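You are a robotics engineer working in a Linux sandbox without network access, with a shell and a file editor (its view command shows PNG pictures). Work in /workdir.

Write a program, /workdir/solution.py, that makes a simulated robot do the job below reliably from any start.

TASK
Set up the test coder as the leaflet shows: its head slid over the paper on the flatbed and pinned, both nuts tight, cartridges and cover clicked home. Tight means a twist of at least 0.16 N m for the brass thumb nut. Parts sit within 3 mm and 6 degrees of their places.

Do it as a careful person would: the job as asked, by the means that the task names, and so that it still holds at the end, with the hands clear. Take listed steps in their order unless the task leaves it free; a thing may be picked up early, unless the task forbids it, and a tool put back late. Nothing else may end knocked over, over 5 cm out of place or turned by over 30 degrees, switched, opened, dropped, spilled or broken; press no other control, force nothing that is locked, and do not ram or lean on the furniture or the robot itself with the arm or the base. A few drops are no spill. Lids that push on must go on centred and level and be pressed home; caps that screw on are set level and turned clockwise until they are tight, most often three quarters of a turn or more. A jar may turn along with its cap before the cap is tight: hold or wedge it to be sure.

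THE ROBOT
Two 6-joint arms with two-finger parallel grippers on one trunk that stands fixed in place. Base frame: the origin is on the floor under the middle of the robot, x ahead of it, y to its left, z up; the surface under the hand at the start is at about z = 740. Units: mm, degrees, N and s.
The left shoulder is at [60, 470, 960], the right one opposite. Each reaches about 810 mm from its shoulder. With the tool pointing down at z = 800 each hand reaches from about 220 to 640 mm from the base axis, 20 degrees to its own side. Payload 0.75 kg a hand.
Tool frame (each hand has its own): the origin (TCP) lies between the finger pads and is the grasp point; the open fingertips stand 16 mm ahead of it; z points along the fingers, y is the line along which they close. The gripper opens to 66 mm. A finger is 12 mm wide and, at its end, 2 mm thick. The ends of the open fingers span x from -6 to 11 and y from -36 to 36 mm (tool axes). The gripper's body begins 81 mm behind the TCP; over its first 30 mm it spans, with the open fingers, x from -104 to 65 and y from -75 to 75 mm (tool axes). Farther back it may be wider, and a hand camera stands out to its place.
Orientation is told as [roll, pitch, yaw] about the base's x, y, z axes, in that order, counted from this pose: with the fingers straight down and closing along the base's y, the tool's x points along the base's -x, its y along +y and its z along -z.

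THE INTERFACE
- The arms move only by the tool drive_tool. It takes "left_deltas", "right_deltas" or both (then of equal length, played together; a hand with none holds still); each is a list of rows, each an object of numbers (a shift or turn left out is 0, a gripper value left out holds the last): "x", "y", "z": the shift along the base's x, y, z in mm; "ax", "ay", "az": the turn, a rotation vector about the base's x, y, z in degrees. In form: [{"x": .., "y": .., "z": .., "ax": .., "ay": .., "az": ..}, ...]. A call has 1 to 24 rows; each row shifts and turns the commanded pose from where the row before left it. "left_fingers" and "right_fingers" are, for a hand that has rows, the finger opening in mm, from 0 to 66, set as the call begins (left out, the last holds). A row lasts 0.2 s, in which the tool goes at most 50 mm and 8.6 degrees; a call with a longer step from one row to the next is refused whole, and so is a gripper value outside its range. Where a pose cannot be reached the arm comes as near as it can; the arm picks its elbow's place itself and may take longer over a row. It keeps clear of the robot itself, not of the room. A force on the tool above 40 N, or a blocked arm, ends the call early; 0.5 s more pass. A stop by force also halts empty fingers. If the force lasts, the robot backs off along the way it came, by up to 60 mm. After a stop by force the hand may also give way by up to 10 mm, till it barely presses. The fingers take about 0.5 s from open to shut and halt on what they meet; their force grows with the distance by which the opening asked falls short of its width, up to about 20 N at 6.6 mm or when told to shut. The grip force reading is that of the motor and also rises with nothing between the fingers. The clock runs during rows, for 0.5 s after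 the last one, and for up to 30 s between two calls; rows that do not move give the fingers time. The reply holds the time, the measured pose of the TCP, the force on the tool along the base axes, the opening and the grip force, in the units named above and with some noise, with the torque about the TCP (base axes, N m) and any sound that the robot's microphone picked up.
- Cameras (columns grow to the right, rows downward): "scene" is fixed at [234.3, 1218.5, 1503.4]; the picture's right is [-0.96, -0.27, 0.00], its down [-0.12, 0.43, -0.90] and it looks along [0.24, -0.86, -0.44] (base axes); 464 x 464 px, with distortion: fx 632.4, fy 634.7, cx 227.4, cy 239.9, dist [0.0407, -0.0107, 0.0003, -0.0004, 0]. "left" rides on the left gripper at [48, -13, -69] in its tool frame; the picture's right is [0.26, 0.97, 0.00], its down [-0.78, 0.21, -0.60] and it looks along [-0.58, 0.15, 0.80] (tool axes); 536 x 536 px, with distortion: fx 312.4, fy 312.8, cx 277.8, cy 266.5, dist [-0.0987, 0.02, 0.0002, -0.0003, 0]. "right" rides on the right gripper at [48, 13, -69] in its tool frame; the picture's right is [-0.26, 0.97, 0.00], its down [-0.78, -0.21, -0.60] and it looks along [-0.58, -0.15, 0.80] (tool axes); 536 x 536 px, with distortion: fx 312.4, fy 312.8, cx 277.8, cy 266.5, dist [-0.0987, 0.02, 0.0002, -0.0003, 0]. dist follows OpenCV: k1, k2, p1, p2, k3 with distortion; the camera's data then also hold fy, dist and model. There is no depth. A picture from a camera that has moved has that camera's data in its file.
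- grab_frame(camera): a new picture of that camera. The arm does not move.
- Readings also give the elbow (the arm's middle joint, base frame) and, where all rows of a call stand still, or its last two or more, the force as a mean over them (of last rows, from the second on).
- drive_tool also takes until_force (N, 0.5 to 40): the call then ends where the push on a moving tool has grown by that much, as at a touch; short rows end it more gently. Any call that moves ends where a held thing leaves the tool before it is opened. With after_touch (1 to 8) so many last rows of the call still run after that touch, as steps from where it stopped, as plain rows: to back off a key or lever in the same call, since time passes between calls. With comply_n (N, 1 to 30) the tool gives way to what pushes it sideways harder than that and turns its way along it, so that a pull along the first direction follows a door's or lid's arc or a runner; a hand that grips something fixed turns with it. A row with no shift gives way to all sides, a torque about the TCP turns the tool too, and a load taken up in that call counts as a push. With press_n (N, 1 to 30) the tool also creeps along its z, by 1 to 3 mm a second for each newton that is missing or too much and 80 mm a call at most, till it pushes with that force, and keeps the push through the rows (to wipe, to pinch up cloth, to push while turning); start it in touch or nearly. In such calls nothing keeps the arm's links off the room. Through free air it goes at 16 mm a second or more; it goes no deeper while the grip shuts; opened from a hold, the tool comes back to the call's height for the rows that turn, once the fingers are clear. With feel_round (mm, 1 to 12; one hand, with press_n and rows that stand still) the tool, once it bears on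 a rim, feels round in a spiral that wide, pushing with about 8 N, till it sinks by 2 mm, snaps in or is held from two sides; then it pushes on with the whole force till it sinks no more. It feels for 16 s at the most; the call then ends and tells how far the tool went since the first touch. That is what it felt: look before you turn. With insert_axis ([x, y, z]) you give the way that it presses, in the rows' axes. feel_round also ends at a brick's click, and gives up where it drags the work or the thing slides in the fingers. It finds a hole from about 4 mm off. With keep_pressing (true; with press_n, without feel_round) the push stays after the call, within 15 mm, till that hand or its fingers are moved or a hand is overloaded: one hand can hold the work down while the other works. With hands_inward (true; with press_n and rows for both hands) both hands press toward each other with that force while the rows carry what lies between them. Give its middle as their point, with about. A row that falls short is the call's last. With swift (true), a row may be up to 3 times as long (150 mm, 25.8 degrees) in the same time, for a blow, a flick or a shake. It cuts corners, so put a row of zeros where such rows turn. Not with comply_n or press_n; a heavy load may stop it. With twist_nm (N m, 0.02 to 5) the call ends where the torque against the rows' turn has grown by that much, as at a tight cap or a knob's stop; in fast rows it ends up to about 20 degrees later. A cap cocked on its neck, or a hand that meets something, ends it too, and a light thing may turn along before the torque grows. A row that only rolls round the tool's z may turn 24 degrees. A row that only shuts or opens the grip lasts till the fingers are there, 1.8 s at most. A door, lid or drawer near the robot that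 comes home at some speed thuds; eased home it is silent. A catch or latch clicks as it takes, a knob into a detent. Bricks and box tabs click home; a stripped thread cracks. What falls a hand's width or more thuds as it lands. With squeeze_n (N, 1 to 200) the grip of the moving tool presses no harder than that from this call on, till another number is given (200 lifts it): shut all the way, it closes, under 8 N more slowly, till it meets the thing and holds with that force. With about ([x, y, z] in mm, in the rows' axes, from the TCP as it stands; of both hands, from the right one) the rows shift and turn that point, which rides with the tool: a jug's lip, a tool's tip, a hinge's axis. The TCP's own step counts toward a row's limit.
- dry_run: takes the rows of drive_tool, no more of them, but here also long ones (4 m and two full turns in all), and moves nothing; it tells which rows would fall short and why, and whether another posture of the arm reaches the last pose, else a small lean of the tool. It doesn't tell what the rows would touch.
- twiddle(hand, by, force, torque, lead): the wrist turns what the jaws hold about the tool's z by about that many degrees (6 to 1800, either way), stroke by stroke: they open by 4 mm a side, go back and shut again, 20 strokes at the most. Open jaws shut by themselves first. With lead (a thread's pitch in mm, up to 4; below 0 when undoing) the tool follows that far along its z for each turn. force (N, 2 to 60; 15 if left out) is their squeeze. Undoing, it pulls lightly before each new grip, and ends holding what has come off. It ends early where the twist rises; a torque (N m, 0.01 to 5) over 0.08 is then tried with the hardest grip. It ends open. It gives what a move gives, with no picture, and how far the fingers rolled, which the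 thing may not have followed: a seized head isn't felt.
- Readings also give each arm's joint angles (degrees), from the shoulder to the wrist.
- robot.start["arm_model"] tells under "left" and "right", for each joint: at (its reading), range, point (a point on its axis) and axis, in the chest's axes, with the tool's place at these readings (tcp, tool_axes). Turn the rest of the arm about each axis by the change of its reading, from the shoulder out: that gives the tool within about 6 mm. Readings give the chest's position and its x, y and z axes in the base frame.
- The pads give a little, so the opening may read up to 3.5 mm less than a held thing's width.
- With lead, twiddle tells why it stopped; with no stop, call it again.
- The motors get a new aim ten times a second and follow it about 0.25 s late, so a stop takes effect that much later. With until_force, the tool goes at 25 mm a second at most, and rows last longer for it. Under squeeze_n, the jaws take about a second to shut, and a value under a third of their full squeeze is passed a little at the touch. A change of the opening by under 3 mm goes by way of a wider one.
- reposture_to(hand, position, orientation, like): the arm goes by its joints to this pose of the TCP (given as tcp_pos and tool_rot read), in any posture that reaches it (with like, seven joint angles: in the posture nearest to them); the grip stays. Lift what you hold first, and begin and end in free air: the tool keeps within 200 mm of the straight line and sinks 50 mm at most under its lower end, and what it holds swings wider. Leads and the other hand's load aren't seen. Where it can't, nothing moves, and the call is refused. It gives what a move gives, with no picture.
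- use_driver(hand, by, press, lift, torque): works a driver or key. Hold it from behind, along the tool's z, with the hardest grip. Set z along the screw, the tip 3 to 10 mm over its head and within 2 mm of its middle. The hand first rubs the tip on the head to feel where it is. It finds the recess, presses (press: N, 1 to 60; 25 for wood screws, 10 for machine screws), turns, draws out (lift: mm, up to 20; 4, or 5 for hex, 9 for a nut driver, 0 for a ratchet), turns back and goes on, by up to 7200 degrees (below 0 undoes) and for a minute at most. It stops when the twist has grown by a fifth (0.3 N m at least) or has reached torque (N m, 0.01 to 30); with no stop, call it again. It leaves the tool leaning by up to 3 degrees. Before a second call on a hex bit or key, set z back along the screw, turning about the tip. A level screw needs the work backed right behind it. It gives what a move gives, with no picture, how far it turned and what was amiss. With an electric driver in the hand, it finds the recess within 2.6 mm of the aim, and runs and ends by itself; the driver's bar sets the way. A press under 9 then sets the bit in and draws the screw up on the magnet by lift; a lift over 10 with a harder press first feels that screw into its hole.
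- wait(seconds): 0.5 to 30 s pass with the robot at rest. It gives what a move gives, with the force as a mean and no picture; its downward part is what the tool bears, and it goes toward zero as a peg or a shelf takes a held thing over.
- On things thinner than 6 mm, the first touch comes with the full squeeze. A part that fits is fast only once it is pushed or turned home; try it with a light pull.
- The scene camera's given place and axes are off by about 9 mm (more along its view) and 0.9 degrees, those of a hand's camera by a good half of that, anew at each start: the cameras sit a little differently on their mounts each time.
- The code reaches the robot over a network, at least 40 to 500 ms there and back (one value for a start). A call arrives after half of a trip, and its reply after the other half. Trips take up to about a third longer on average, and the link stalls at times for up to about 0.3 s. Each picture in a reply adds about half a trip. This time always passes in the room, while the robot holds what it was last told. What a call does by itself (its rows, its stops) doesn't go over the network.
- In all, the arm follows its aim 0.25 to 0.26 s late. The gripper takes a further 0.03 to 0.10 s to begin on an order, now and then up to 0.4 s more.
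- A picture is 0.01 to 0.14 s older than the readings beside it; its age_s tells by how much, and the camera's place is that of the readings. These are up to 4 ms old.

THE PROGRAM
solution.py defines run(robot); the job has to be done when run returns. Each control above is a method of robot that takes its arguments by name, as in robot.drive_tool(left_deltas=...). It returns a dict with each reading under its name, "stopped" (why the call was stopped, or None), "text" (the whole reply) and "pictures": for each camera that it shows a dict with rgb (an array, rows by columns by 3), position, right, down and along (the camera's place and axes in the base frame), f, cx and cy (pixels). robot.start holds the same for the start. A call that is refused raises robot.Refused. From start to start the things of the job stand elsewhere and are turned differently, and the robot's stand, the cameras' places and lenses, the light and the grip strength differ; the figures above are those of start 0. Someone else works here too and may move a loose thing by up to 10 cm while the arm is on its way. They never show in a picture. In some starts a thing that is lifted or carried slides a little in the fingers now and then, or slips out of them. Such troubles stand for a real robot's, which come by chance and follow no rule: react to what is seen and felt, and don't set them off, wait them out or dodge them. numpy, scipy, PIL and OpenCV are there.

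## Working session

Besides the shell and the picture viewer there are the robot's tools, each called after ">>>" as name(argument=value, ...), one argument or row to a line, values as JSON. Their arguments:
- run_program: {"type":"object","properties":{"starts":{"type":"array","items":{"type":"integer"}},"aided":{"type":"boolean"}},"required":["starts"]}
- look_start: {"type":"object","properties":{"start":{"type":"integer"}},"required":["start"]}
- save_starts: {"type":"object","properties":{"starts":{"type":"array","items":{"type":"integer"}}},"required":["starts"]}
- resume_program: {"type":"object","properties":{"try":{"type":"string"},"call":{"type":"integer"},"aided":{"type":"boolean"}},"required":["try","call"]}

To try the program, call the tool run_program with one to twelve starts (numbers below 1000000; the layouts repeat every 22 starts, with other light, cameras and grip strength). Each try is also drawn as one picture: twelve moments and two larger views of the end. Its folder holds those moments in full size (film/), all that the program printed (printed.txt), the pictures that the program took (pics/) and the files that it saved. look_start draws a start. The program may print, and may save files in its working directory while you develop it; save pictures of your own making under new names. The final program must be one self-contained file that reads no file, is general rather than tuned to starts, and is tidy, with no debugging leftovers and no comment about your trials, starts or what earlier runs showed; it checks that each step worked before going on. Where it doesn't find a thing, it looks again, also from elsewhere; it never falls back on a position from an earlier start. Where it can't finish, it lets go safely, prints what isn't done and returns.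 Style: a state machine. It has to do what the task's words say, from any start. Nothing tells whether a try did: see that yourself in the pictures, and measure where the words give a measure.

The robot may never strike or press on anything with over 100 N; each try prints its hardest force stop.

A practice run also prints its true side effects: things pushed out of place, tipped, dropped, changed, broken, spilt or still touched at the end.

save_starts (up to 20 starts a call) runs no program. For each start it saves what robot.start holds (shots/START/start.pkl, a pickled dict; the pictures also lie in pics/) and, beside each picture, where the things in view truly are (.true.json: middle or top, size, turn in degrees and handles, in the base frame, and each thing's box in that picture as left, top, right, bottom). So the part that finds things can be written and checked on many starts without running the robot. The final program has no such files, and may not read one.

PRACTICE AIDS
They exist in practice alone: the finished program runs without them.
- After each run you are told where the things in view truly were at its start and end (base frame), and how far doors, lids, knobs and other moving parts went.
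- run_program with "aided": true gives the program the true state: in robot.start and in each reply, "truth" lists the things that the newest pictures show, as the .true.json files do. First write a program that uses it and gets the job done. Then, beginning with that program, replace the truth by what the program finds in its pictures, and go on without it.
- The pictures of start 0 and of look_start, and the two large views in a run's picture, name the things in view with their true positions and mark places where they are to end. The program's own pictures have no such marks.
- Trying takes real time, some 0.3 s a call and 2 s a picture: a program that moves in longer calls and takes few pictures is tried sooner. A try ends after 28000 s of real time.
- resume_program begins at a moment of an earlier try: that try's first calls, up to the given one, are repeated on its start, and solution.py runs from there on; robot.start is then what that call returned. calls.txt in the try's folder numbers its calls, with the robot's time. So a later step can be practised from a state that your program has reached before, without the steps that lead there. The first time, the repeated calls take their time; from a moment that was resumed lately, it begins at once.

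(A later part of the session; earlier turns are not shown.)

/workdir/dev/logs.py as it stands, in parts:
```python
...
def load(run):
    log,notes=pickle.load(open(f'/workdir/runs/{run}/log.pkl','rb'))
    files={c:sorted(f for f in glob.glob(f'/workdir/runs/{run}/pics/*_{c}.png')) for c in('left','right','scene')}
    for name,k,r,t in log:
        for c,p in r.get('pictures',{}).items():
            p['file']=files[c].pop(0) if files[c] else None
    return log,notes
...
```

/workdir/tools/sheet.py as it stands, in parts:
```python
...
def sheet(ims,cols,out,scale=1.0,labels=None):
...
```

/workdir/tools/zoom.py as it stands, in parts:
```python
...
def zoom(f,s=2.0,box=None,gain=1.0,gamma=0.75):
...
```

```bash
cd /workdir; cat dev/pmodel.py dev/pfit.py tools/cal1.py tools/sheet.py tools/zoom.py tools/layouts.py; cat solution.py
```

```text
# parametrised machine model for offline measuring; machine frame: origin on the table under the paper's middle line
import sys; sys.path.insert(0,'/workdir/src')
from p2_vision import *
P0=dict(zb=22.9,cx0=93.1,cx1=133.1,cy=145.2,cw=31.9,cz=121.7,hx=113.5,hr=4.7,cb=45,ct=8,hx0=11.2,hx1=57.5,hw=38.3,hz=67.7,hzb=29,bw=10.5,bl=20.5,bp=24,rx=33.7,ry=57.4,rz=64,rr=13.5,ri=9.5,rzb=50,nw=19.6,nz=63.9,
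 px0=100,px1=128,pl0=217.2,pl1=227.6,pr0=-127,pr1=-116.8,pz=115.3,dx0=-110.4,dx1=93.2,dy0=-121.8,dy1=223.1,lw=43.1,lx0=-110.8,lp=51.9,ll=45.6,pw=49,ppx=-113.4,sx=-54.9,dx=-23.1,sy=61.2,sz=46,dz=34,sr=3,
 rhz=110.5,rlz=80,rlx0=103,rlx1=125,kx0=103.1,kx1=139.4,ky0=-325.2,ky1=-175.3,kz=13.2,kx=121.6,ksy=-210.9,kly=-291,ksr=4.7,klr=9.5,kpx=40.8,kpz=3,bx0=-115,bx1=135,by0=-128,by1=229,bz=22,
 fx=-92,fw=14,fg=5,fy0=52,fy1=60,fz=44,mw=9,mz0=50,mz1=64,mx=0)
LABEL=(-0.3,-0.1,0.95); PAPER=(0.7,0.6,-0.3)
FRONT=np.array([[0,0,-1,0],[-1,0,0,0],[0,1,0,0],[0,0,0,1.]])
class S(Shape):
    counts=None
def machine(p,fixed=None):
    g=type('g',(),p); s=Shape(4.0)
    if fixed is not None:
        it=iter(fixed.get('n',[])); rec=[]; have='n' in fixed
        def line(a,b,fa,fb,out,key,outline,crease,frame):
            n=next(it) if have else max(1,int(np.linalg.norm(np.subtract(b,a))/4+.5)); rec.append(n)
            s.step=np.linalg.norm(np.subtract(b,a))/n; Shape.line(s,a,b,fa,fb,out,key,outline,crease,frame); s.step=4.0
        s.line=line
    s.box(g.bx0,g.bx1,g.by0,g.by1,0,g.bz,weight=0.2,crease=0,foot=1)
    s.patch(rectangle(g.dx0,g.dx1,g.pw,g.dy1),g.zb,weight=0.6,sides=(0,1,2)[0:3])
    s.patch(rectangle(g.dx0,g.dx1,g.dy0,-g.pw),g.zb,weight=0.6,sides=(0,1,3))
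    s.patch(rectangle(g.ppx,130,-g.pw,g.pw),g.zb,PAPER,1,sides=(0,2))
    for i in range(5): s.patch(rectangle(g.lx0+i*g.lp,g.lx0+i*g.lp+g.ll,-g.lw,g.lw),g.zb,LABEL,1.2,sides=(0,1,2,3) if i<4 else (3,))
    for k in(1,-1):
        s.cylinder(g.sx,k*g.sy,g.sr,g.zb,g.sz,weight=.5,crease=0,foot=0,head=0); s.cylinder(g.dx,k*g.sy,g.sr,g.zb,g.dz,weight=.5,crease=0,foot=0,head=0)
    s.box(g.px0,g.px1,g.pl0,g.pl1,g.bz,g.pz,weight=.6,crease=.2,foot=0); s.box(g.px0,g.px1,g.pr0,g.pr1,g.bz,g.pz,weight=.6,crease=.2,foot=0)
    s.box(g.rlx0,g.rlx1,g.pr1-3,g.pl0+3,g.rlz,g.rhz); s.hole(g.hx,0,g.hr,g.rhz)
    s.box(g.kx0,g.kx1,g.ky0,g.ky1,g.kpz,g.kz,foot=0); s.hole(g.kx,g.ksy,g.ksr,g.kz); s.hole(g.kx,g.kly,g.klr,g.kz)
    s.patch(rectangle(g.kpx,g.kx0,g.ky0,g.ky1),g.kpz,DARK,.5,sides=(0,2,3))
    y=g.cy
    s.box(g.cx0,g.cx1,y-g.cw,y+g.cw,g.cz-g.ct,g.cz,foot=0); s.hole(g.hx,y,g.hr,g.cz); s.box(g.cx0,g.cx0+8,y-g.cw,y+g.cw,g.cb,g.cz-g.ct,head=0,weight=.6,crease=.3)
    s.box(g.hx1-2,g.cx0+2,y-g.nw,y+g.nw,g.nz-16,g.nz,weight=.5,crease=.3,foot=0)
    s.box(g.hx0,g.hx1,y-g.hw,y+g.hw,g.hzb,g.hz,foot=.4)
    xm=(g.hx0+g.hx1)/2
    for k in(-1,0,1):
        s.patch(rectangle(xm-g.bl,xm+g.bl,y+k*g.bp-g.bw,y+k*g.bp+g.bw),g.hz,DARK,1)
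    s.cylinder(g.rx,y+g.ry,g.rr,g.rzb,g.rz,weight=.6,crease=.4,foot=.3); s.hole(g.rx,y+g.ry,g.ri,g.rz,.8)
    if fixed is not None: fixed['n']=rec
    return s
def draw(view,shape,others=(),s=1.85,gamma=.75,search=None,img=None,col=(0,255,0)):
    im=img if img is not None else cv2.resize((255*(view.rgb[:,:,::-1]/255.)**gamma).astype(np.uint8),None,fx=s,fy=s,interpolation=cv2.INTER_CUBIC)
    t=Trace(view,shape,others)
    if len(t.index)==0: return im
    g,tr=t.search(2)
    for p,a,b in zip(t.pixels,g,tr):
        q=np.round(((p+.5)*s-.5)*16).astype(int); cv2.circle(im,tuple(q),14,col if b>0 and abs(a)<1.2 else (0,0,255),-1,cv2.LINE_AA,4)
    return im
def loadview(f):
    import json
    p=json.load(open(f.replace('.png','.json'))); p['rgb']=cv2.imread(f)[:,:,::-1]; return View(p)
from pmodel import *
def param_fit(groups,model,P,free,psig,reaches=(4,3,2,2),verbose=True):
    """groups: dict(views=[(view,arg)],T,prior,frame,spread[,others]); model(p,arg)->Shape with a fixed number of edge points"""
    P=dict(P); Pp=dict(P); n=len(free)
    for reach in reaches:
        cache={}
        def shapes(arg):
            if arg not in cache:
                s=model(P,arg); D=[(model({**P,k:P[k]+.05},arg).edges[:,:3]-s.edges[:,:3])/.05 for k in free]
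                cache[arg]=(s,np.stack(D,1))
            return cache[arg]
        data=[]
        for g in groups:
            fr=g['frame']; off=to_vector(inverse(fr)@g['T']@inverse(g['prior'])@fr); A=[];B=[];G=[];W=[]
            for v,arg in g['views']:
                s,D=shapes(arg); t=Trace(v,s.at(g['T']),g.get('others',()))
                if not len(t.index): continue
                gap,tr=t.search(reach); S=t.slopes(pose(apply(fr,off[:3]),fr[:3,:3])); sw=t.slopes(np.eye(4))[:,:3]
                A.append(S);B.append(np.einsum('nkj,nj->nk',D[t.index]@g['T'][:3,:3].T,sw));G.append(gap);W.append(tr*t.weight)
            data.append((g,off,np.vstack(A),np.vstack(B),np.concatenate(G),np.concatenate(W)))
        dp=np.zeros(n); steps=[np.zeros(6) for _ in data]
        for width in np.geomspace(reach,max(.6,reach/4),5):
            H=np.diag(1/np.square([psig.get(k,3) for k in free]).astype(float)); b=-H@np.array([P[k]-Pp[k] for k in free]); keep=[]
            for (g,off,A,B,G,W),st in zip(data,steps):
                w=W/(1+((G-A@st-B@dp)/width)**2)**2/4; K=np.diag(1/np.square(np.array(g['spread'],float)))
                Haa=np.linalg.inv(A.T@(A*w[:,None])+K); Hab=A.T@(B*w[:,None]); ba=A.T@(w*G)-K@off
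                H=H+B.T@(B*w[:,None])-Hab.T@Haa@Hab; b=b+B.T@(w*G)-Hab.T@Haa@ba; keep.append((Haa,Hab,ba))
            dp=np.linalg.solve(H,b); steps=[Haa@(ba-Hab@dp) for Haa,Hab,ba in keep]
        sh=[]
        for (g,off,A,B,G,W),st in zip(data,steps):
            g['off']=to_vector(displaced(from_vector(off),st)); g['T']=g['frame']@from_vector(g['off'])@inverse(g['frame'])@g['prior']
            r=G-A@st-B@dp; g['rms']=np.sqrt((W*np.minimum(r*r,4)).sum()/W.sum()); sh.append(g['rms'])
        for k,d in zip(free,dp): P[k]+=d
        if verbose: print(reach,'rms',np.round(np.mean(sh),3),'max step',np.abs(dp).max().round(2))
    sd=np.sqrt(np.diag(np.linalg.inv(H)))
    if verbose: print(' '.join(f'{k}={P[k]:.2f}({s:.2f})' for k,s in zip(free,sd)))
    return P
import sys,time; sys.path.insert(0,'/workdir/dev')
from pfit import *
from p3_gripper import *
from logs import *
from kin0 import rmat
np.set_printoptions(precision=2,suppress=True,linewidth=200)
NOM={'left':from_vector([47.75,-12.64,-68.6,-31.13,-23.98,72.45]),'right':from_vector([47.8,12.7,-69.86,-25.66,-33.36,100.8])}
if __name__=='__main__':
  o=[]
  for s in range(24):
    d=pickle.load(open(f'shots/{s}/start.pkl','rb'))
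    for h in('left','right'):
        t=time.time(); m,sh=find_mount([View(d['pictures'][h])],[66],NOM[h]); o.append(np.r_[difference(m,NOM[h]),sh,time.time()-t])
  o=np.array(o); print(o[::2].mean(0),o[1::2].mean(0),o.std(0),np.abs(o).max(0),np.sort(o[:,6])[:8])
  M=machine(P0); out=[]; ims=[]
  for s in (2,7,9,10):
    log,notes=load(f'008_start{s}'); T0=pose(notes[0][1]); cmd={n[0]:n for n in notes[1:]}
    for h in('left','right'):
        vs=[];last=log[0][2]; ws=[]
        for i,(a,kw,r,t) in enumerate(log):
            if a=='drive_tool': last=r
            if h in r['pictures']: vs.append((View(pic(r['pictures'][h])),last,cmd.get(i),r['pictures'][h]))
        m,sh=find_mount([v[0] for v in vs[:3]],[v[1][h+'_gripper_width'] for v in vs[:3]],NOM[h]); print(s,h,difference(m,NOM[h]),sh)
        if s==2:
            for v,r,_,_ in vs[:4:1]:
                v.pose=m; k=v.outline_mask(finger_solids(r[h+'_gripper_width'])); im=(255*(v.rgb[:,:,::-1]/255.)**.5).astype(np.uint8); im[cv2.Canny(k.astype(np.uint8)*255,50,100)>0]=(0,255,0); ims.append(im[::-1,::-1])
        for v,r,c,p in vs[4:]:
            v.pose=m; v.blind=cv2.dilate(v.outline_mask(finger_solids(66)).astype(np.uint8),np.ones((7,7)))>0
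            tool=v.told@inverse(NOM[h]); v.pose=tool@m
            fr=pose(v.eye); tr=Trace(v,M.at(T0)); a=np.arange(-5,5.1,.5)
            mv,me=best_moves(tr,fr,grid([0],[0],[0],a,a,a),4)
            fs=[fit_shape([v],M,fr@from_vector(m_)@inverse(fr)@T0,[8,8,8,3,3,3],(12,8,6,4,3,2),frame=fr,prior=T0) for m_ in mv]
            F=max(fs,key=lambda F:F.share); v.pose=T0@inverse(F.pose)@v.pose
            out.append(dict(s=s,h=h,pic=p,r=r,cmd=c,mount=m,cam=v.pose,T0=T0,share=F.share,n=F.expected,tool=tool))
        print(np.array([o['share'] for o in out[-20:]]))
  pickle.dump(out,open('dev/cal1.pkl','wb')); cv2.imwrite('view/a.png',cv2.resize(np.vstack([np.hstack(ims[:4]),np.hstack(ims[4:])]),None,fx=.8,fy=.8,interpolation=cv2.INTER_AREA))
import sys,pickle,numpy as np,cv2
def sheet(ims,cols,out,scale=1.0,labels=None):
    ims=[cv2.resize(i,None,fx=scale,fy=scale,interpolation=cv2.INTER_AREA if scale<1 else cv2.INTER_CUBIC) for i in ims]
    h=max(i.shape[0] for i in ims); w=max(i.shape[1] for i in ims)
    rows=(len(ims)+cols-1)//cols
    S=np.zeros((rows*h,cols*w,3),np.uint8)
    for k,i in enumerate(ims):
        y,x=(k//cols)*h,(k%cols)*w
        S[y:y+i.shape[0],x:x+i.shape[1]]=i
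        if labels: cv2.putText(S,str(labels[k]),(x+4,y+16),0,0.55,(255,0,255),2)
    cv2.imwrite(out,S[:,:,::-1])
import sys,cv2,numpy as np
def zoom(f,s=2.0,box=None,gain=1.0,gamma=0.75):
    im=cv2.imread(f)[::-1,::-1] if isinstance(f,str) else f
    im=(255*np.clip(im*gain/255.,0,1)**gamma).astype(np.uint8)
    x0,y0,x1,y1=box or (0,0,im.shape[1],im.shape[0])
    o=cv2.resize(im[y0:y1,x0:x1],None,fx=s,fy=s,interpolation=cv2.INTER_CUBIC)
    st=50 if s<3 else 20
    for x in range((x0+st-1)//st*st,x1,st):
        X=int((x-x0+.5)*s); cv2.putText(o,str(x),(X-10,10),0,0.4,(255,0,255),1)
        for y in range((y0+st-1)//st*st,y1,st):
            Y=int((y-y0+.5)*s); cv2.drawMarker(o,(X,Y),(255,0,255),0,5,1)
    for y in range((y0+st-1)//st*st,y1,st): cv2.putText(o,str(y),(0,int((y-y0+.5)*s)+4),0,0.4,(255,0,255),1)
    return o
if __name__=='__main__':
    cv2.imwrite('/workdir/view/a.png',np.hstack([zoom(f,1.85) for f in sys.argv[1:]]))
import json,glob,numpy as np
def things(s):
    T=[]
    for c in ['scene','left','right']:
        for t in json.load(open(f'/workdir/shots/{s}/pics/000_{c}.true.json'))['things']:
            if not any(u['name']==t['name'] and u['centre']==t['centre'] for u in T): T.append(t)
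    return T
if __name__=='__main__':
  for s in range(24):
    T=things(s)
    print(s,end=': ')
    for t in sorted(T,key=lambda t:t['name']):
        n={'paper guide':'G','hold-down roller':'R','lock pin':'P','photo eye':'E','brass thumb nut':'N','print cartridge':'C','head cover':'V','coder head':'H'}.get(t['name'],t['name'])
        c=t['centre']
        print(f"{n}({c[0]:.0f},{c[1]:.0f}",end='')
        if n=='H': print(f",{t['axis'][:2]})",end=' ')
        elif n in 'NE': print(')',end=' ')
        else: print(f",{t['yaw']:.0f}°"+(f",t{t['tilt']}" if n in 'RP' or t['tilt'] else '')+")",end=' ')
    print()
import numpy as np, cv2, time, os, pickle
from scipy.spatial.transform import Rotation as Rot
R0=np.diag([-1.,1,-1])
def rmat(rpy): return Rot.from_euler('xyz',rpy,degrees=True).as_matrix()@R0
class Dev:
    def __init__(s,robot):
        s.r=robot; s.last=robot.start; s.log=[]
    def pose(s,h): return np.array(s.last[h+'_tcp_pos']),rmat(s.last[h+'_tool_rot'])
    def drive(s,h,rows,**k):
        s.last=s.r.drive_tool(**{h+'_deltas':rows},**k); return s.last
    def go(s,h,p,rpy,step=40,astep=7,**k):
        p0,Ra=s.pose(h); d=np.array(p,float)-p0
        rv=Rot.from_matrix(rmat(rpy)@Ra.T).as_rotvec(degrees=True)
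        n=int(max(1,np.ceil(np.linalg.norm(d)/step),np.ceil(np.linalg.norm(rv)/astep)))
        row=dict(zip(['x','y','z','ax','ay','az'],[float(v)/n for v in [*d,*rv]]))
        while n>0:
            m=min(n,24); s.drive(h,[row]*m,**k); n-=m
        print('go',h,p,rpy,'->',s.last[h+'_tcp_pos'],s.last[h+'_tool_rot'],s.last[h+'_contact_force'],s.last['stopped'],s.last['time_s'],list(s.last.get('pictures',{})))
    def snap(s,c):
        r=s.r.grab_frame(camera=c); return r
import numpy as np
from scipy.spatial.transform import Rotation as Rot
R0=np.diag([-1.,1,-1])
def rmat(rpy): return Rot.from_euler('xyz',rpy,degrees=True).as_matrix()@R0
def Rz(a): c,s=np.cos(a),np.sin(a); return np.array([[c,-s,0],[s,c,0],[0,0,1]])
def Ry(a): c,s=np.cos(a),np.sin(a); return np.array([[c,0,s],[0,1,0],[-s,0,c]])
L1,L2,L3,B=305.9,300.0,200.0,np.radians(11.27)
def fk(q,h,P=None):
    L1_,L2_,L3_,B_=P if P is not None else (L1,L2,L3,B)
    s=1 if h=='right' else -1
    q=np.radians(q); S=np.array([60,-470*s,960.])
    A=Rz(s*q[0]); E=S+A@Ry(q[1]+B_)@[0,0,L1_]
    F=A@Ry(q[1]+q[2]); W=E+F[:,2]*L2_
    R=F@Rz(s*q[3])@Ry(q[4])@Rz(s*q[5])
    return W+R[:,2]*L3_,R
def ik(p,R,h):
    s=1 if h=='right' else -1
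    w=p-R[:,2]*L3-[60,-470*s,960.]
    a=np.arctan2(w[1],w[0]); r=np.hypot(w[0],w[1]); d=np.linalg.norm(w)
    t=np.arctan2(r,w[2])
    u=t-np.arccos((L1*L1+d*d-L2*L2)/(2*L1*d)); f=t+np.arccos((L2*L2+d*d-L1*L1)/(2*L2*d))
    M=(Rz(a)@Ry(f)).T@R
    q5=np.arctan2(M[1,2],M[0,2]); q6=np.arccos(M[2,2]); q7=np.arctan2(M[2,1],-M[2,0])
    return np.degrees([s*a,u-B,f-u+B,s*q5,q6,s*q7])
# ---- development wrapper (not part of the final program) ----
import pickle, time, traceback
class Recorder:
    def __init__(s,robot):
        s._r=robot; s.start=robot.start; s.Refused=robot.Refused; s.log=[('start',{},s._strip(robot.start),0)]; s.notes=[]; s.t0=time.time()
    def _strip(s,r):
        r=dict(r); r['pictures']={c:{k:v for k,v in p.items() if k!='rgb'} for c,p in r.get('pictures',{}).items()}; return r
    def __getattr__(s,name):
        def call(**k):
            r=getattr(s._r,name)(**k); s.log.append((name,k,s._strip(r),time.time()-s.t0)); return r
        return call
    def save(s): pickle.dump((s.log,s.notes),open('log.pkl','wb'))
def run(robot):
    rb=Recorder(robot)
    try: main(rb)
    finally: rb.save()
def main(rb):
    H=[t for t in rb.start['truth'] if t['name']=='coder head'][0]['centre']
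    M=np.array([H[0]-74,H[1]-147,740.]); rb.notes.append(('M',M))
    rng=np.random.default_rng(int(H[0]+H[1]+1000))
    aim={h:(np.array(rb.start[h+'_tcp_pos']),rmat(rb.start[h+'_tool_rot'])) for h in('left','right')}
    def goq(h,q,**k):
        q0=ik(*aim[h],h); n=1
        while True:
            Ps=[fk(q0+(q-q0)*i/n,h) for i in range(1,n+1)]; prev=aim[h]; rows=[]
            for p,R in Ps:
                rows.append(np.r_[p-prev[0],Rot.from_matrix(R@prev[1].T).as_rotvec(degrees=True)]); prev=(p,R)
            rows=np.array(rows)
            if np.linalg.norm(rows[:,:3],axis=1).max()<45 and np.linalg.norm(rows[:,3:],axis=1).max()<8: break
            n+=1
        rows=[dict(zip(['x','y','z','ax','ay','az'],map(float,r))) for r in rows]+[{}]
        for i in range(0,len(rows),24): r=rb.drive_tool(**{h+'_deltas':rows[i:i+24]},**k)
        aim[h]=Ps[-1]; rb.notes.append((len(rb.log),h,q,q0))
    park={'left':np.array([0,-15,100,0,95,0.]),'right':np.array([0,-15,100,0,95,0.])}
    for h in('left','right'):
        for w in (44,22,0):
            rb.drive_tool(**{h+'_deltas':[{}]*3,h+'_fingers':w}); rb.grab_frame(camera=h)
        goq(h,park[h],**{h+'_fingers':66})
    for h in('left','right'):
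        k=0; qp=park[h]
        while k<14:
            p=M+[rng.uniform(-140,40),rng.uniform(-170,230),rng.uniform(130,200)]
            t=rng.uniform(0,35); a=rng.uniform(0,2*np.pi)
            R=Rot.from_rotvec([t*np.cos(a),t*np.sin(a),0],degrees=True).as_matrix()@rmat([0,0,rng.uniform(-150,150)])
            with np.errstate(all='ignore'): q=ik(p,R,h)
            if not np.isfinite(q).all() or q[2]<32 or not 20<q[4]<118 or abs(q[5])>160 or abs(q[3])>80: continue
            c=p+R@[48,0,-69]; d=R@[-.45,0,.89]; g=c+d*(760-c[2])/d[2]-M
            if d[2]>-.55 or not(-70<g[0]<90 and -90<g[1]<130): continue
            if min(fk(qp+(q-qp)*s,h)[0][2] for s in np.linspace(0,1,12))<868 or max(fk(qp+(q-qp)*s,h)[0][0] for s in np.linspace(0,1,12))>M[0]+60: continue
            goq(h,q); rb.grab_frame(camera=h); k+=1; qp=q
            if k%4==0:
                for s in (1,-1):
                    goq(h,q+s*np.array([2,3,2,3,3,3])); goq(h,q); rb.grab_frame(camera=h)
        goq(h,np.r_[qp[0],park[h][1:]]); goq(h,park[h])
```

```bash
cd /workdir; ls runs/006_start20/pics | head -60; ls runs/006_start20 runs/008_start2; cat runs/008_start2/printed.txt | tail -30; python -c "
import json;d=json.load(open('shots/20/pics/000_left.true.json'));print(json.dumps(d)[:3000])"
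```

```text
000_left.json
000_left.png
000_right.json
000_right.png
000_scene.json
000_scene.png
003_left.json
003_left.png
006_left.json
006_left.png
008_left.json
008_left.png
010_left.json
010_left.png
013_left.json
013_left.png
015_left.json
015_left.png
018_left.json
018_left.png
020_left.json
020_left.png
023_left.json
023_left.png
025_left.json
025_left.png
027_left.json
027_left.png
030_left.json
030_left.png
032_right.json
032_right.png
035_right.json
035_right.png
037_right.json
037_right.png
040_right.json
040_right.png
042_right.json
042_right.png
045_right.json
045_right.png
048_right.json
048_right.png
050_right.json
050_right.png
053_right.json
053_right.png
055_right.json
055_right.png
058_right.json
058_right.png
runs/006_start20:
calls.txt
film
film.png
pics
printed.txt
solution.py

runs/008_start2:
calls.txt
film
film.png
log.pkl
pics
printed.txt
solution.py
{"time_s": 0.0, "things": [{"name": "paper guide", "centre": [479.0, -145.0, 748.0], "size": [22.0, 56.0, 16.0], "yaw": -84.0, "tilt": 0, "foot_top_z": [740.0, 756.0]}, {"name": "paper guide", "centre": [342.0, -317.0, 748.0], "size": [22.0, 56.0, 16.0], "yaw": -85.0, "tilt": 0, "foot_top_z": [740.0, 756.0]}, {"name": "hold-down roller", "centre": [462.0, -250.0, 760.0], "size": [121.0, 22.0, 22.0], "yaw": -90.0, "tilt": 15, "foot_top_z": [746.0, 773.0]}, {"name": "lock pin", "centre": [582.0, -129.0, 750.0], "size": [20.0, 20.0, 50.0], "yaw": -13.0, "tilt": 90, "foot_top_z": [740.0, 760.0]}, {"name": "photo eye", "centre": [369.0, -188.0, 764.0], "size": [24.0, 24.0, 48.0], "yaw": -49.0, "tilt": 0, "foot_top_z": [740.0, 788.0]}, {"name": "brass thumb nut", "centre": [581.0, -209.0, 748.0], "size": [26.0, 26.0, 17.0], "yaw": 178.0, "tilt": 0, "foot_top_z": [740.0, 757.0]}, {"name": "brass thumb nut",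 "centre": [322.0, -189.0, 748.0], "size": [26.0, 26.0, 17.0], "yaw": 174.0, "tilt": 0, "foot_top_z": [740.0, 757.0]}, {"name": "print cartridge", "centre": [353.0, 325.0, 770.0], "size": [20.0, 40.0, 60.0], "yaw": 33.0, "tilt": 0, "foot_top_z": [740.0, 800.0], "box": [386, 101, 455, 152]}, {"name": "print cartridge", "centre": [473.0, 293.0, 770.0], "size": [20.0, 40.0, 60.0], "yaw": -66.0, "tilt": 0, "foot_top_z": [740.0, 800.0], "box": [328, 199, 358, 260]}, {"name": "print cartridge", "centre": [416.0, 253.0, 770.0], "size": [20.0, 40.0, 60.0], "yaw": -19.0, "tilt": 0, "foot_top_z": [740.0, 800.0], "box": [301, 145, 352, 202]}, {"name": "head cover", "centre": [388.0, 449.0, 765.0], "size": [77.0, 49.0, 50.0], "yaw": 128.0, "tilt": 0, "foot_top_z": [740.0, 790.0], "box": [452, 143, 553, 231]}, {"name": "coder head", "centre": [474.0, 147.0, 807.0], "handles": [[434.0, 145.0, 790.0]], "moves": "slides", "axis": [0.0, -1.0, 0.0], "now": 0.0, "shut_open": [0.0, 215.0], "box": [151, 131, 286, 310]}, {"name": "leaflet", "centre": [686.0, 298.0, 873.0], "size": [420.0, 193.0, 265.0], "yaw": -91.0, "tilt": 0, "foot_top_z": [740.0, 1005.0], "box": [79, 286, 469, 550]}]}
```

View /workdir/start0/pics/000_scene.png

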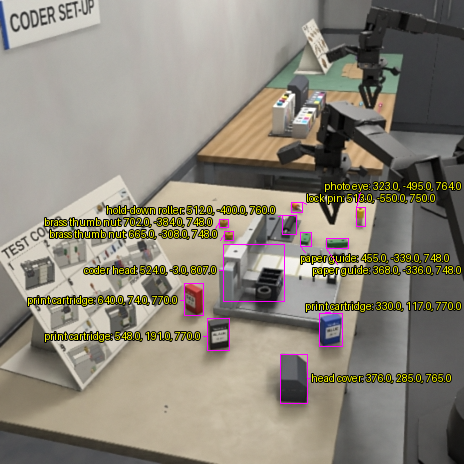

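```bash
cd /workdir; python -c "
import cv2,glob,numpy as np,sys
sys.path.insert(0,'tools')
from sheet import sheet
fs=sorted(glob.glob('runs/006_start20/pics/*.png'))[3:]
ims=[(255*(cv2.imread(f)[::-1,::-1,::-1]/255.)**.7).astype(np.uint8) for f in fs]
sheet(ims,6,'view/a.png',0.6,[f.split('/')[-1][:-4] for f in fs])
"
```

```text
(no output)
```

View /workdir/view/a.png

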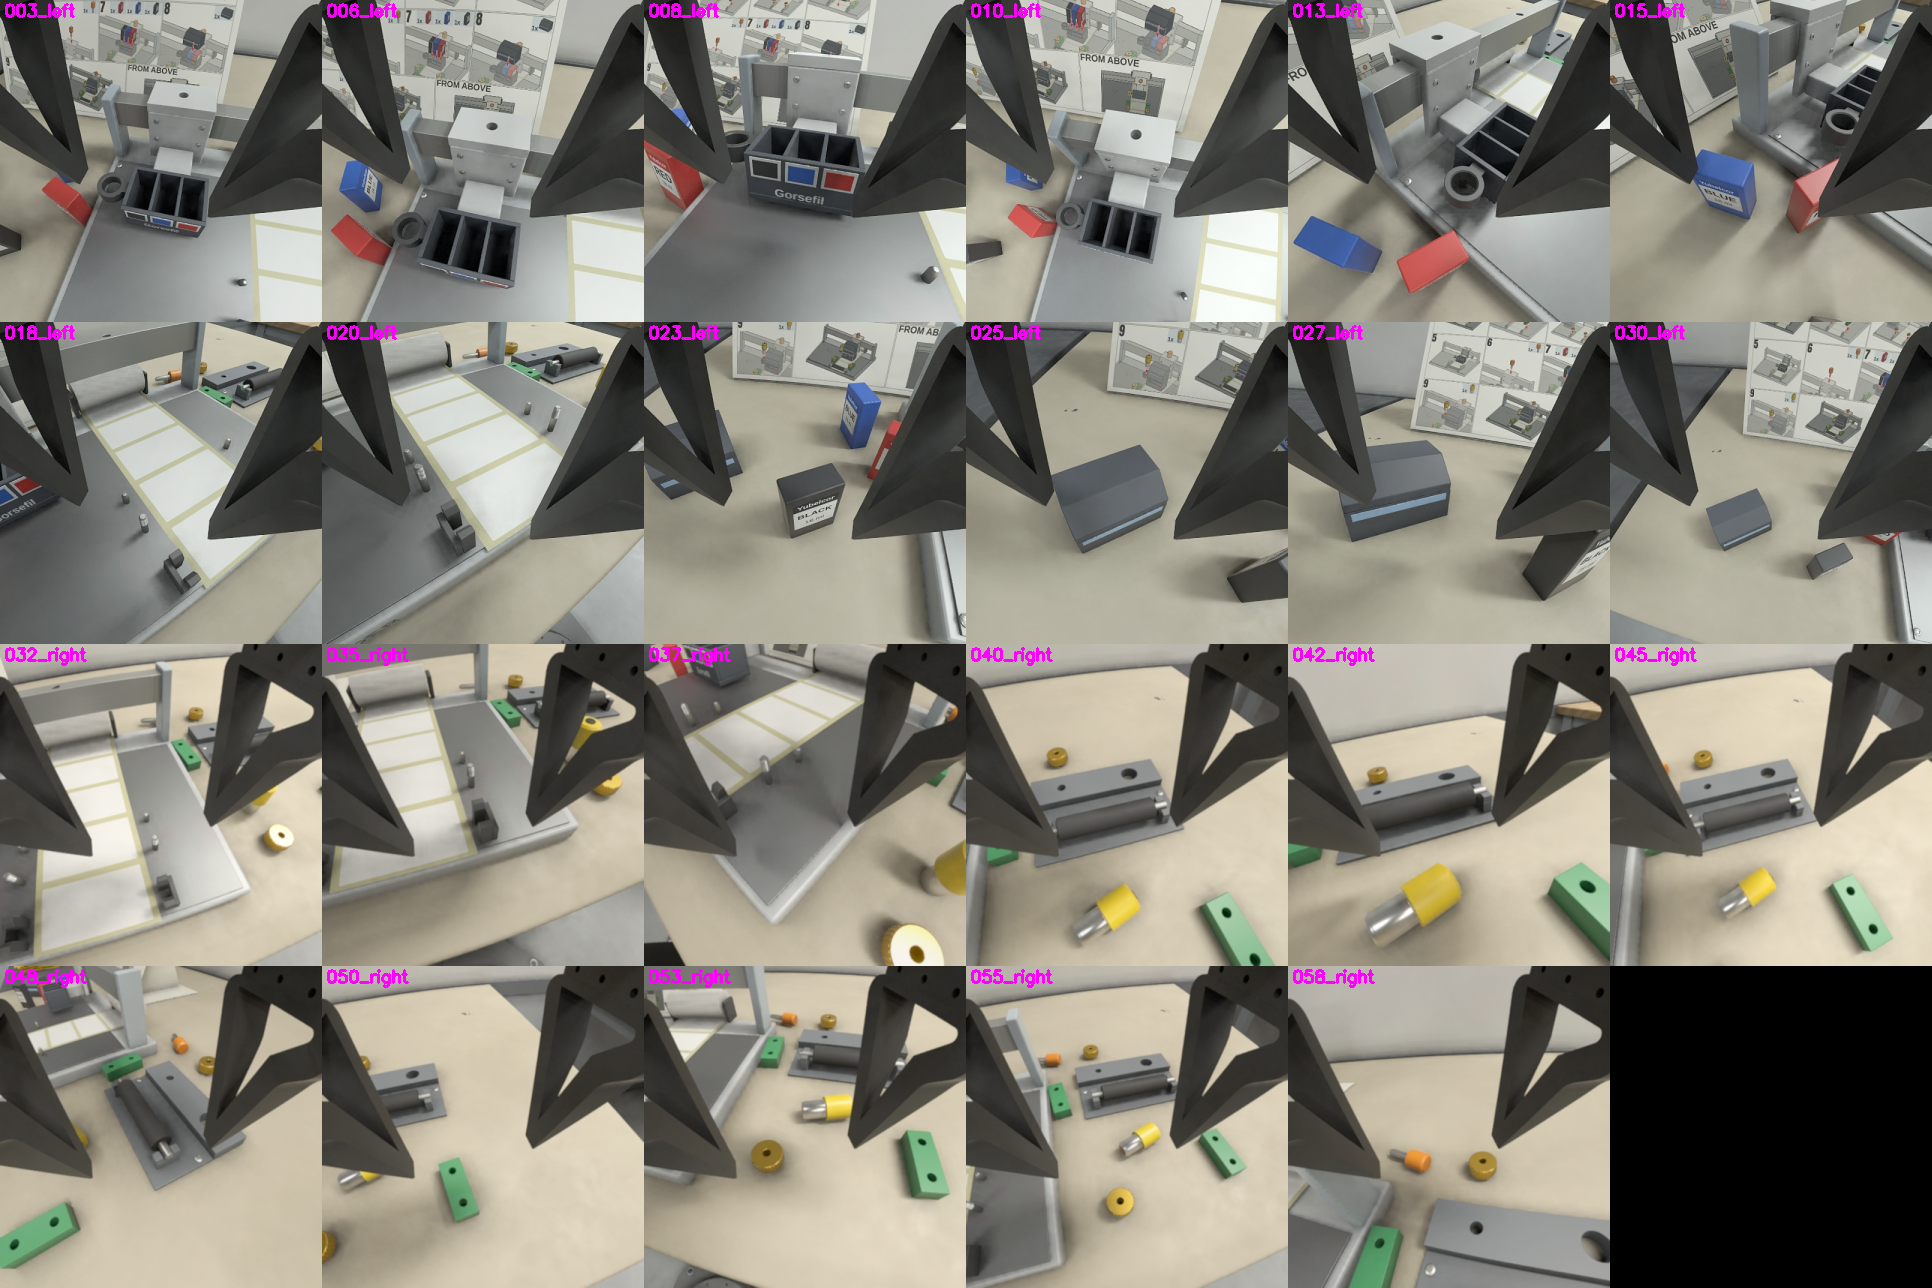

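```bash
cd /workdir; python -c "
import cv2,glob,numpy as np,sys
sys.path.insert(0,'tools')
from zoom import zoom
d='runs/006_start20/pics/'
a=[zoom(d+'020_left.png',4,(110,200,290,420),gamma=.55),zoom(d+'018_left.png',4,(190,260,370,480),gamma=.55),zoom(d+'035_right.png',4,(200,160,380,380),gamma=.55)]
cv2.imwrite('view/a.png',np.hstack(a))
"
```

```text
(no output)
```

View /workdir/view/a.png

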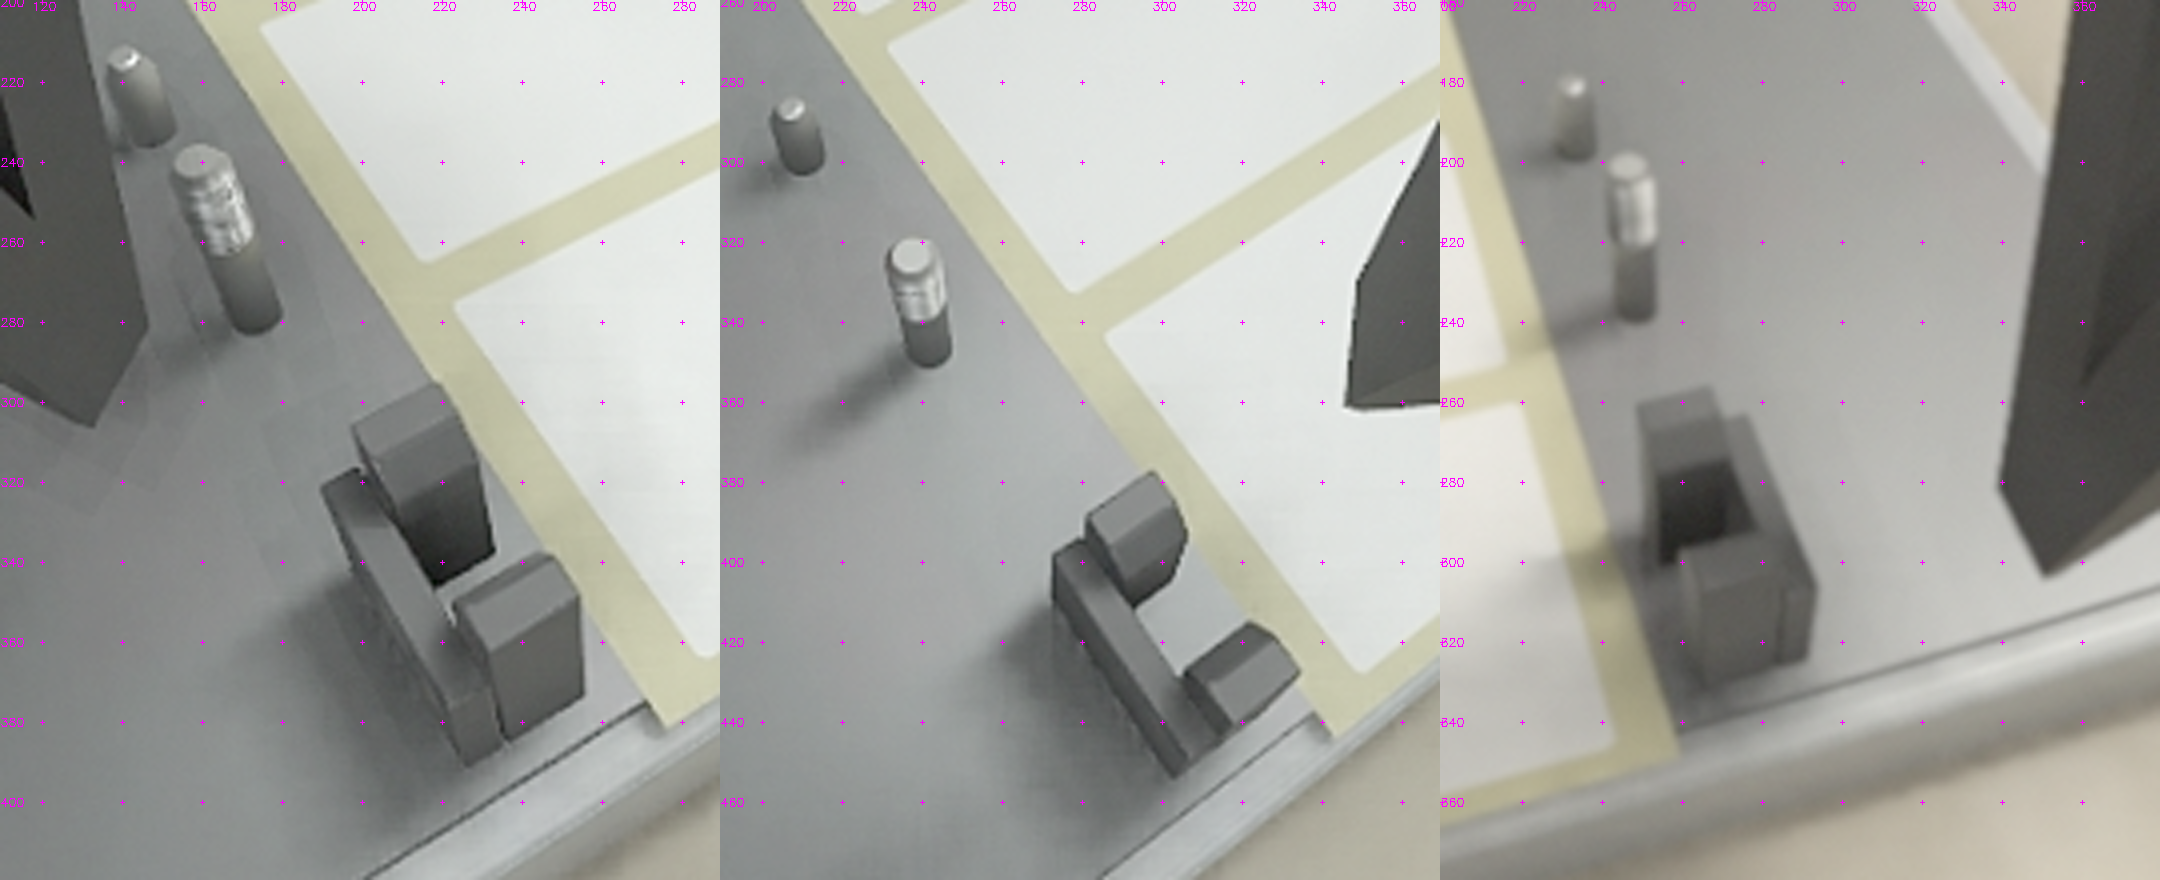

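```bash
cd /workdir; cat tools/ba.py; cat runs/006_start20/calls.txt | head -12
```

```text
import numpy as np,json,cv2
from scipy.optimize import least_squares
from scipy.spatial.transform import Rotation as Rot
np.set_printoptions(precision=2,suppress=True,linewidth=200)
def corners(c,yaw,z):
    a=np.radians(yaw);R=np.array([[np.cos(a),-np.sin(a)],[np.sin(a),np.cos(a)]])
    return [np.r_[c+R@[i*9.7,j*19.7],z] for i in(-1,1) for j in(-1,1)]
O={
'000_left':(0,dict(cBL=(583,418),cBR=(712,436),cFL=(574,486),hole=(645,456),hBL=(538,599),hFL=(522,683),hFR=(691,717),hbFL=(519,715),hbFR=(670,744),ring=(491,636),plbFL=(474,558),plbFR=(492,560),dBL=(476,568),dFL=(376,965),l3FL=(787,706),l2BL=(788,716),l2FL=(794,809),l1BL=(794,822),l1FL=(798,934),l0BL=(799,947),l3FR=(948,732),l2BR=(951,744),l2FR=(969,840),l1BR=(973,855),dowLt=(765,834),dowLb=(758,836),stLt=(779,912),stLb=(757,912),blue=[(329,515),(362,511),(369,569),(332,572)],red=[(366,621),(423,655),(399,681),(340,651)],black=[(152,741),(229,713),(236,747),(152,778)])),
'006_left':(992,dict(cBL=(1420,330),cBR=(1640,362),cFL=(1380,421),cFR=(1633,464),hole=(1516,389),cbL=(1409,576),cbR=(1580,608),hBL=(1344,642),hBR=(1604,688),hFL=(1284,797),hFR=(1585,866),nBL=(1436,556),nBR=(1553,576),nFL=(1410,648),nFR=(1541,672),ring=(1259,703),plBL=(1260,337),plBR=(1297,341),plFL=(1232,400),plFR=(1266,403),plbFL=(1298,566),plbFR=(1324,570),dBL=(1297,576),l3BL=(1762,680),l3FL=(1769,813),l2BL=(1770,831),blue=[(1069,497),(1124,497),(1109,590),(1045,583)])),
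'013_left':(0,dict(cBL=(311,134),cBR=(486,65),cFL=(426,186),cFR=(595,104),hole=(460,115),nBL=(467,361),nBR=(549,303),hBL=(519,452),hBR=(676,316),hbFL=(638,628),ring=(543,565),rhole=(714,44),plbFL=(318,550),plbFR=(341,533),dBL=(343,552),l3BL=(652,297),l3BR=(739,228),l4FL=(642,291),l4FR=(729,222),l3FL=(747,349),prbBL=(738,168),prbFL=(779,178),blue=[(73,666),(218,728),(171,824),(17,748)],red=[(512,711),(559,796),(376,903),(336,805)])),
'018_left':(992,dict(l4FL=(1287,322),l4FR=(1463,254),l3BL=(1293,329),l3BR=(1471,260),l3FL=(1338,393),l3FR=(1534,309),l2BL=(1347,402),l2BR=(1544,318),l2FL=(1410,487),l2FR=(1620,380),l1BL=(1420,501),l1BR=(1633,392),l1FL=(1506,616),l0BL=(1521,635),l0FL=(1640,793),pFL=(1628,822),dowLt=(1376,531),dowLb=(1382,553),stLt=(1434,599),stLb=(1439,642),dowRt=(1698,362),dowRb=(1690,386),rhole=(1321,42),prbBL=(1552,200),prbFL=(1588,210),prbFR=(1602,206),dBR=(1601,210),kBL=(1616,171),kFL=(1654,192),kBR=(1777,122),kFR=(1820,137),ks=(1681,167),kl=(1767,141),kpFL=(1743,261),g1a=(1629,210),g1b=(1678,235))),
'032_right':(0,dict(l0BL=(130,759),l0BR=(430,678),l0FL=(127,948),l0FR=(474,846),l1FL=(132,736),l1FR=(425,658),l1BR=(393,533),l2FR=(389,518),l2BR=(368,424),l3FR=(365,413),l3BR=(349,343),l4FR=(346,335),pFL=(103,966),pFR=(499,851),dFR=(751,749),dBR=(517,307),dowRt=(451,524),dowRb=(452,544),stRt=(478,594),stRb=(479,630),stLt=(18,716),stLb=(68,735),rhole=(173,132),prBL=(482,57),prBR=(507,54),prFL=(499,82),prFR=(529,79),prbFL=(500,301),prbFR=(521,298),kBL=(580,255),kFL=(607,296),ks=(654,262),kFR=(846,254),g1a=(555,309),g1b=(588,348),n1=(867,589),n2=(605,204))),
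'055_right':(992,dict(prBL=(1125,134),prBR=(1151,130),prFL=(1115,171),prFR=(1147,166),prbFL=(1206,374),prbFR=(1230,370),dBR=(1220,380),dFR=(1252,910),kBL=(1327,314),kBR=(1593,269),kFL=(1337,361),kFR=(1620,309),ks=(1400,322),kl=(1547,297),kpFL=(1363,469),g1a=(1270,379),g1b=(1283,426),g2a=(1761,531),g2b=(1814,602),n1=(1467,724),n2=(1375,254)))}
P=dict(zb=754,cx0=500,cx1=545,cy=147,cw=30,cz=860,hx=520,cb=780,hx0=430,hx1=475,hy0=110,hy1=185,hz=800,hzb=770,rx=455,ry=205,rz=800,nw=15,nz=800,px0=510,px1=535,pl0=210,pl1=220,pr0=-120,pr1=-110,pz=850,pzb=752,dx0=290,dx1=500,dy0=-115,dy1=215,py=-10,lw=40,lx0=295,lp=50,ll=45,pw=45,ppx=290,sx=350,dx=385,sy=55,sz=780,dz=768,rhz=845,rhy=-10,kx0=490,kx1=520,ky0=-320,ky1=-180,kz=756,kx=505,ksy=-210,kly=-290,kpx=440,kpz=743,gh=16)
def pts(p):
    g=type('g',(),p); D={}
    def rect(n,x0,x1,y0,y1,z): D.update({n+'FL':(x0,y1,z),n+'FR':(x0,y0,z),n+'BL':(x1,y1,z),n+'BR':(x1,y0,z)})
    rect('c',g.cx0,g.cx1,g.cy-g.cw,g.cy+g.cw,g.cz); D['hole']=(g.hx,g.cy,g.cz); D['cbL']=(g.cx0,g.cy+g.cw,g.cb); D['cbR']=(g.cx0,g.cy-g.cw,g.cb)
    rect('h',g.hx0,g.hx1,g.hy0,g.hy1,g.hz); rect('hb',g.hx0,g.hx1,g.hy0,g.hy1,g.hzb); D['ring']=(g.rx,g.ry,g.rz)
    rect('n',g.hx1,g.cx0,g.cy-g.nw,g.cy+g.nw,g.nz)
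    rect('pl',g.px0,g.px1,g.pl0,g.pl1,g.pz); rect('plb',g.px0,g.px1,g.pl0,g.pl1,g.pzb);rect('pr',g.px0,g.px1,g.pr0,g.pr1,g.pz); rect('prb',g.px0,g.px1,g.pr0,g.pr1,g.pzb)
    rect('d',g.dx0,g.dx1,g.dy0,g.dy1,g.zb); rect('p',g.ppx,0,g.py-g.pw,g.py+g.pw,g.zb)
    for i in range(5): rect(f'l{i}',g.lx0+i*g.lp,g.lx0+i*g.lp+g.ll,g.py-g.lw,g.py+g.lw,g.zb)
    for n,s in(('L',1),('R',-1)):
        D['dow'+n+'t']=(g.dx,g.py+s*g.sy,g.dz);D['dow'+n+'b']=(g.dx,g.py+s*g.sy,g.zb);D['st'+n+'t']=(g.sx,g.py+s*g.sy,g.sz);D['st'+n+'b']=(g.sx,g.py+s*g.sy,g.zb)
    D['rhole']=(g.hx,g.rhy,g.rhz); rect('k',g.kx0,g.kx1,g.ky0,g.ky1,g.kz); D['ks']=(g.kx,g.ksy,g.kz);D['kl']=(g.kx,g.kly,g.kz);D['kpFL']=(g.kpx,g.ky1,g.kpz)
    for n,c,y in(('g1',(479,-145),-84),('g2',(342,-317),-85)):
        a=np.radians(y+90)
        for m,s in(('a',1),('b',-1)): D[n+m]=(c[0]+s*g.gh*np.cos(a),c[1]+s*g.gh*np.sin(a),756)
    D['n1']=(322,-189,757);D['n2']=(581,-209,757)
    D['blue']=corners(np.array((473,293)),-66,800);D['red']=corners(np.array((416,253)),-19,800);D['black']=corners(np.array((353,325)),33,800)
    return D
C={k:json.load(open(f'runs/006_start20/pics/{k}.json')) for k in O}
def proj(c,x,X):
    R=Rot.from_rotvec(x[3:],degrees=True).as_matrix()@np.array([c['right'],c['down'],c['along']]).T
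    Y=(np.array(X,float).reshape(-1,3)-c['position']-x[:3])@R
    u=Y[:,:2]/Y[:,2:];r2=(u**2).sum(1,keepdims=True);u=u*(1+c['dist'][0]*r2+c['dist'][1]*r2*r2)
    return u*[c['f'],c['fy']]+[c['cx'],c['cy']]
def res(v,pr=False):
    p=dict(zip(P,v));D=pts(p);o=[]
    for i,(k,(off,ob)) in enumerate(O.items()):
        x=v[len(P)+6*i:][:6]
        for n,q in ob.items():
            q=535-((np.array(q,float).reshape(-1,2)-[off,0]+.5)/1.85-.5);u=proj(C[k],x,D[n])
            e=(u.mean(0)-q.mean(0))*(1.5 if len(u)>1 else 1)
            if pr and np.abs(e).max()>1.8: print(k,n,e)
            o+=list(e)
        o+=list(x/[30,30,30,10,10,10])
    return np.array(o)
r=least_squares(res,np.r_[list(P.values()),np.zeros(6*len(O))],loss='soft_l1');res(r.x,True)
print({k:round(float(v),1) for k,v in zip(P,r.x)});print(r.x[len(P):].reshape(-1,6),np.sqrt(np.mean(r.fun**2)))
1 1.9 s drive_tool
2 3.5 s drive_tool
3 3.9 s grab_frame
4 5.5 s drive_tool
5 6.0 s grab_frame
6 7.9 s drive_tool
7 8.4 s grab_frame
8 10.8 s drive_tool
9 11.2 s grab_frame
10 14.4 s drive_tool
11 14.9 s grab_frame
12 16.4 s drive_tool
```

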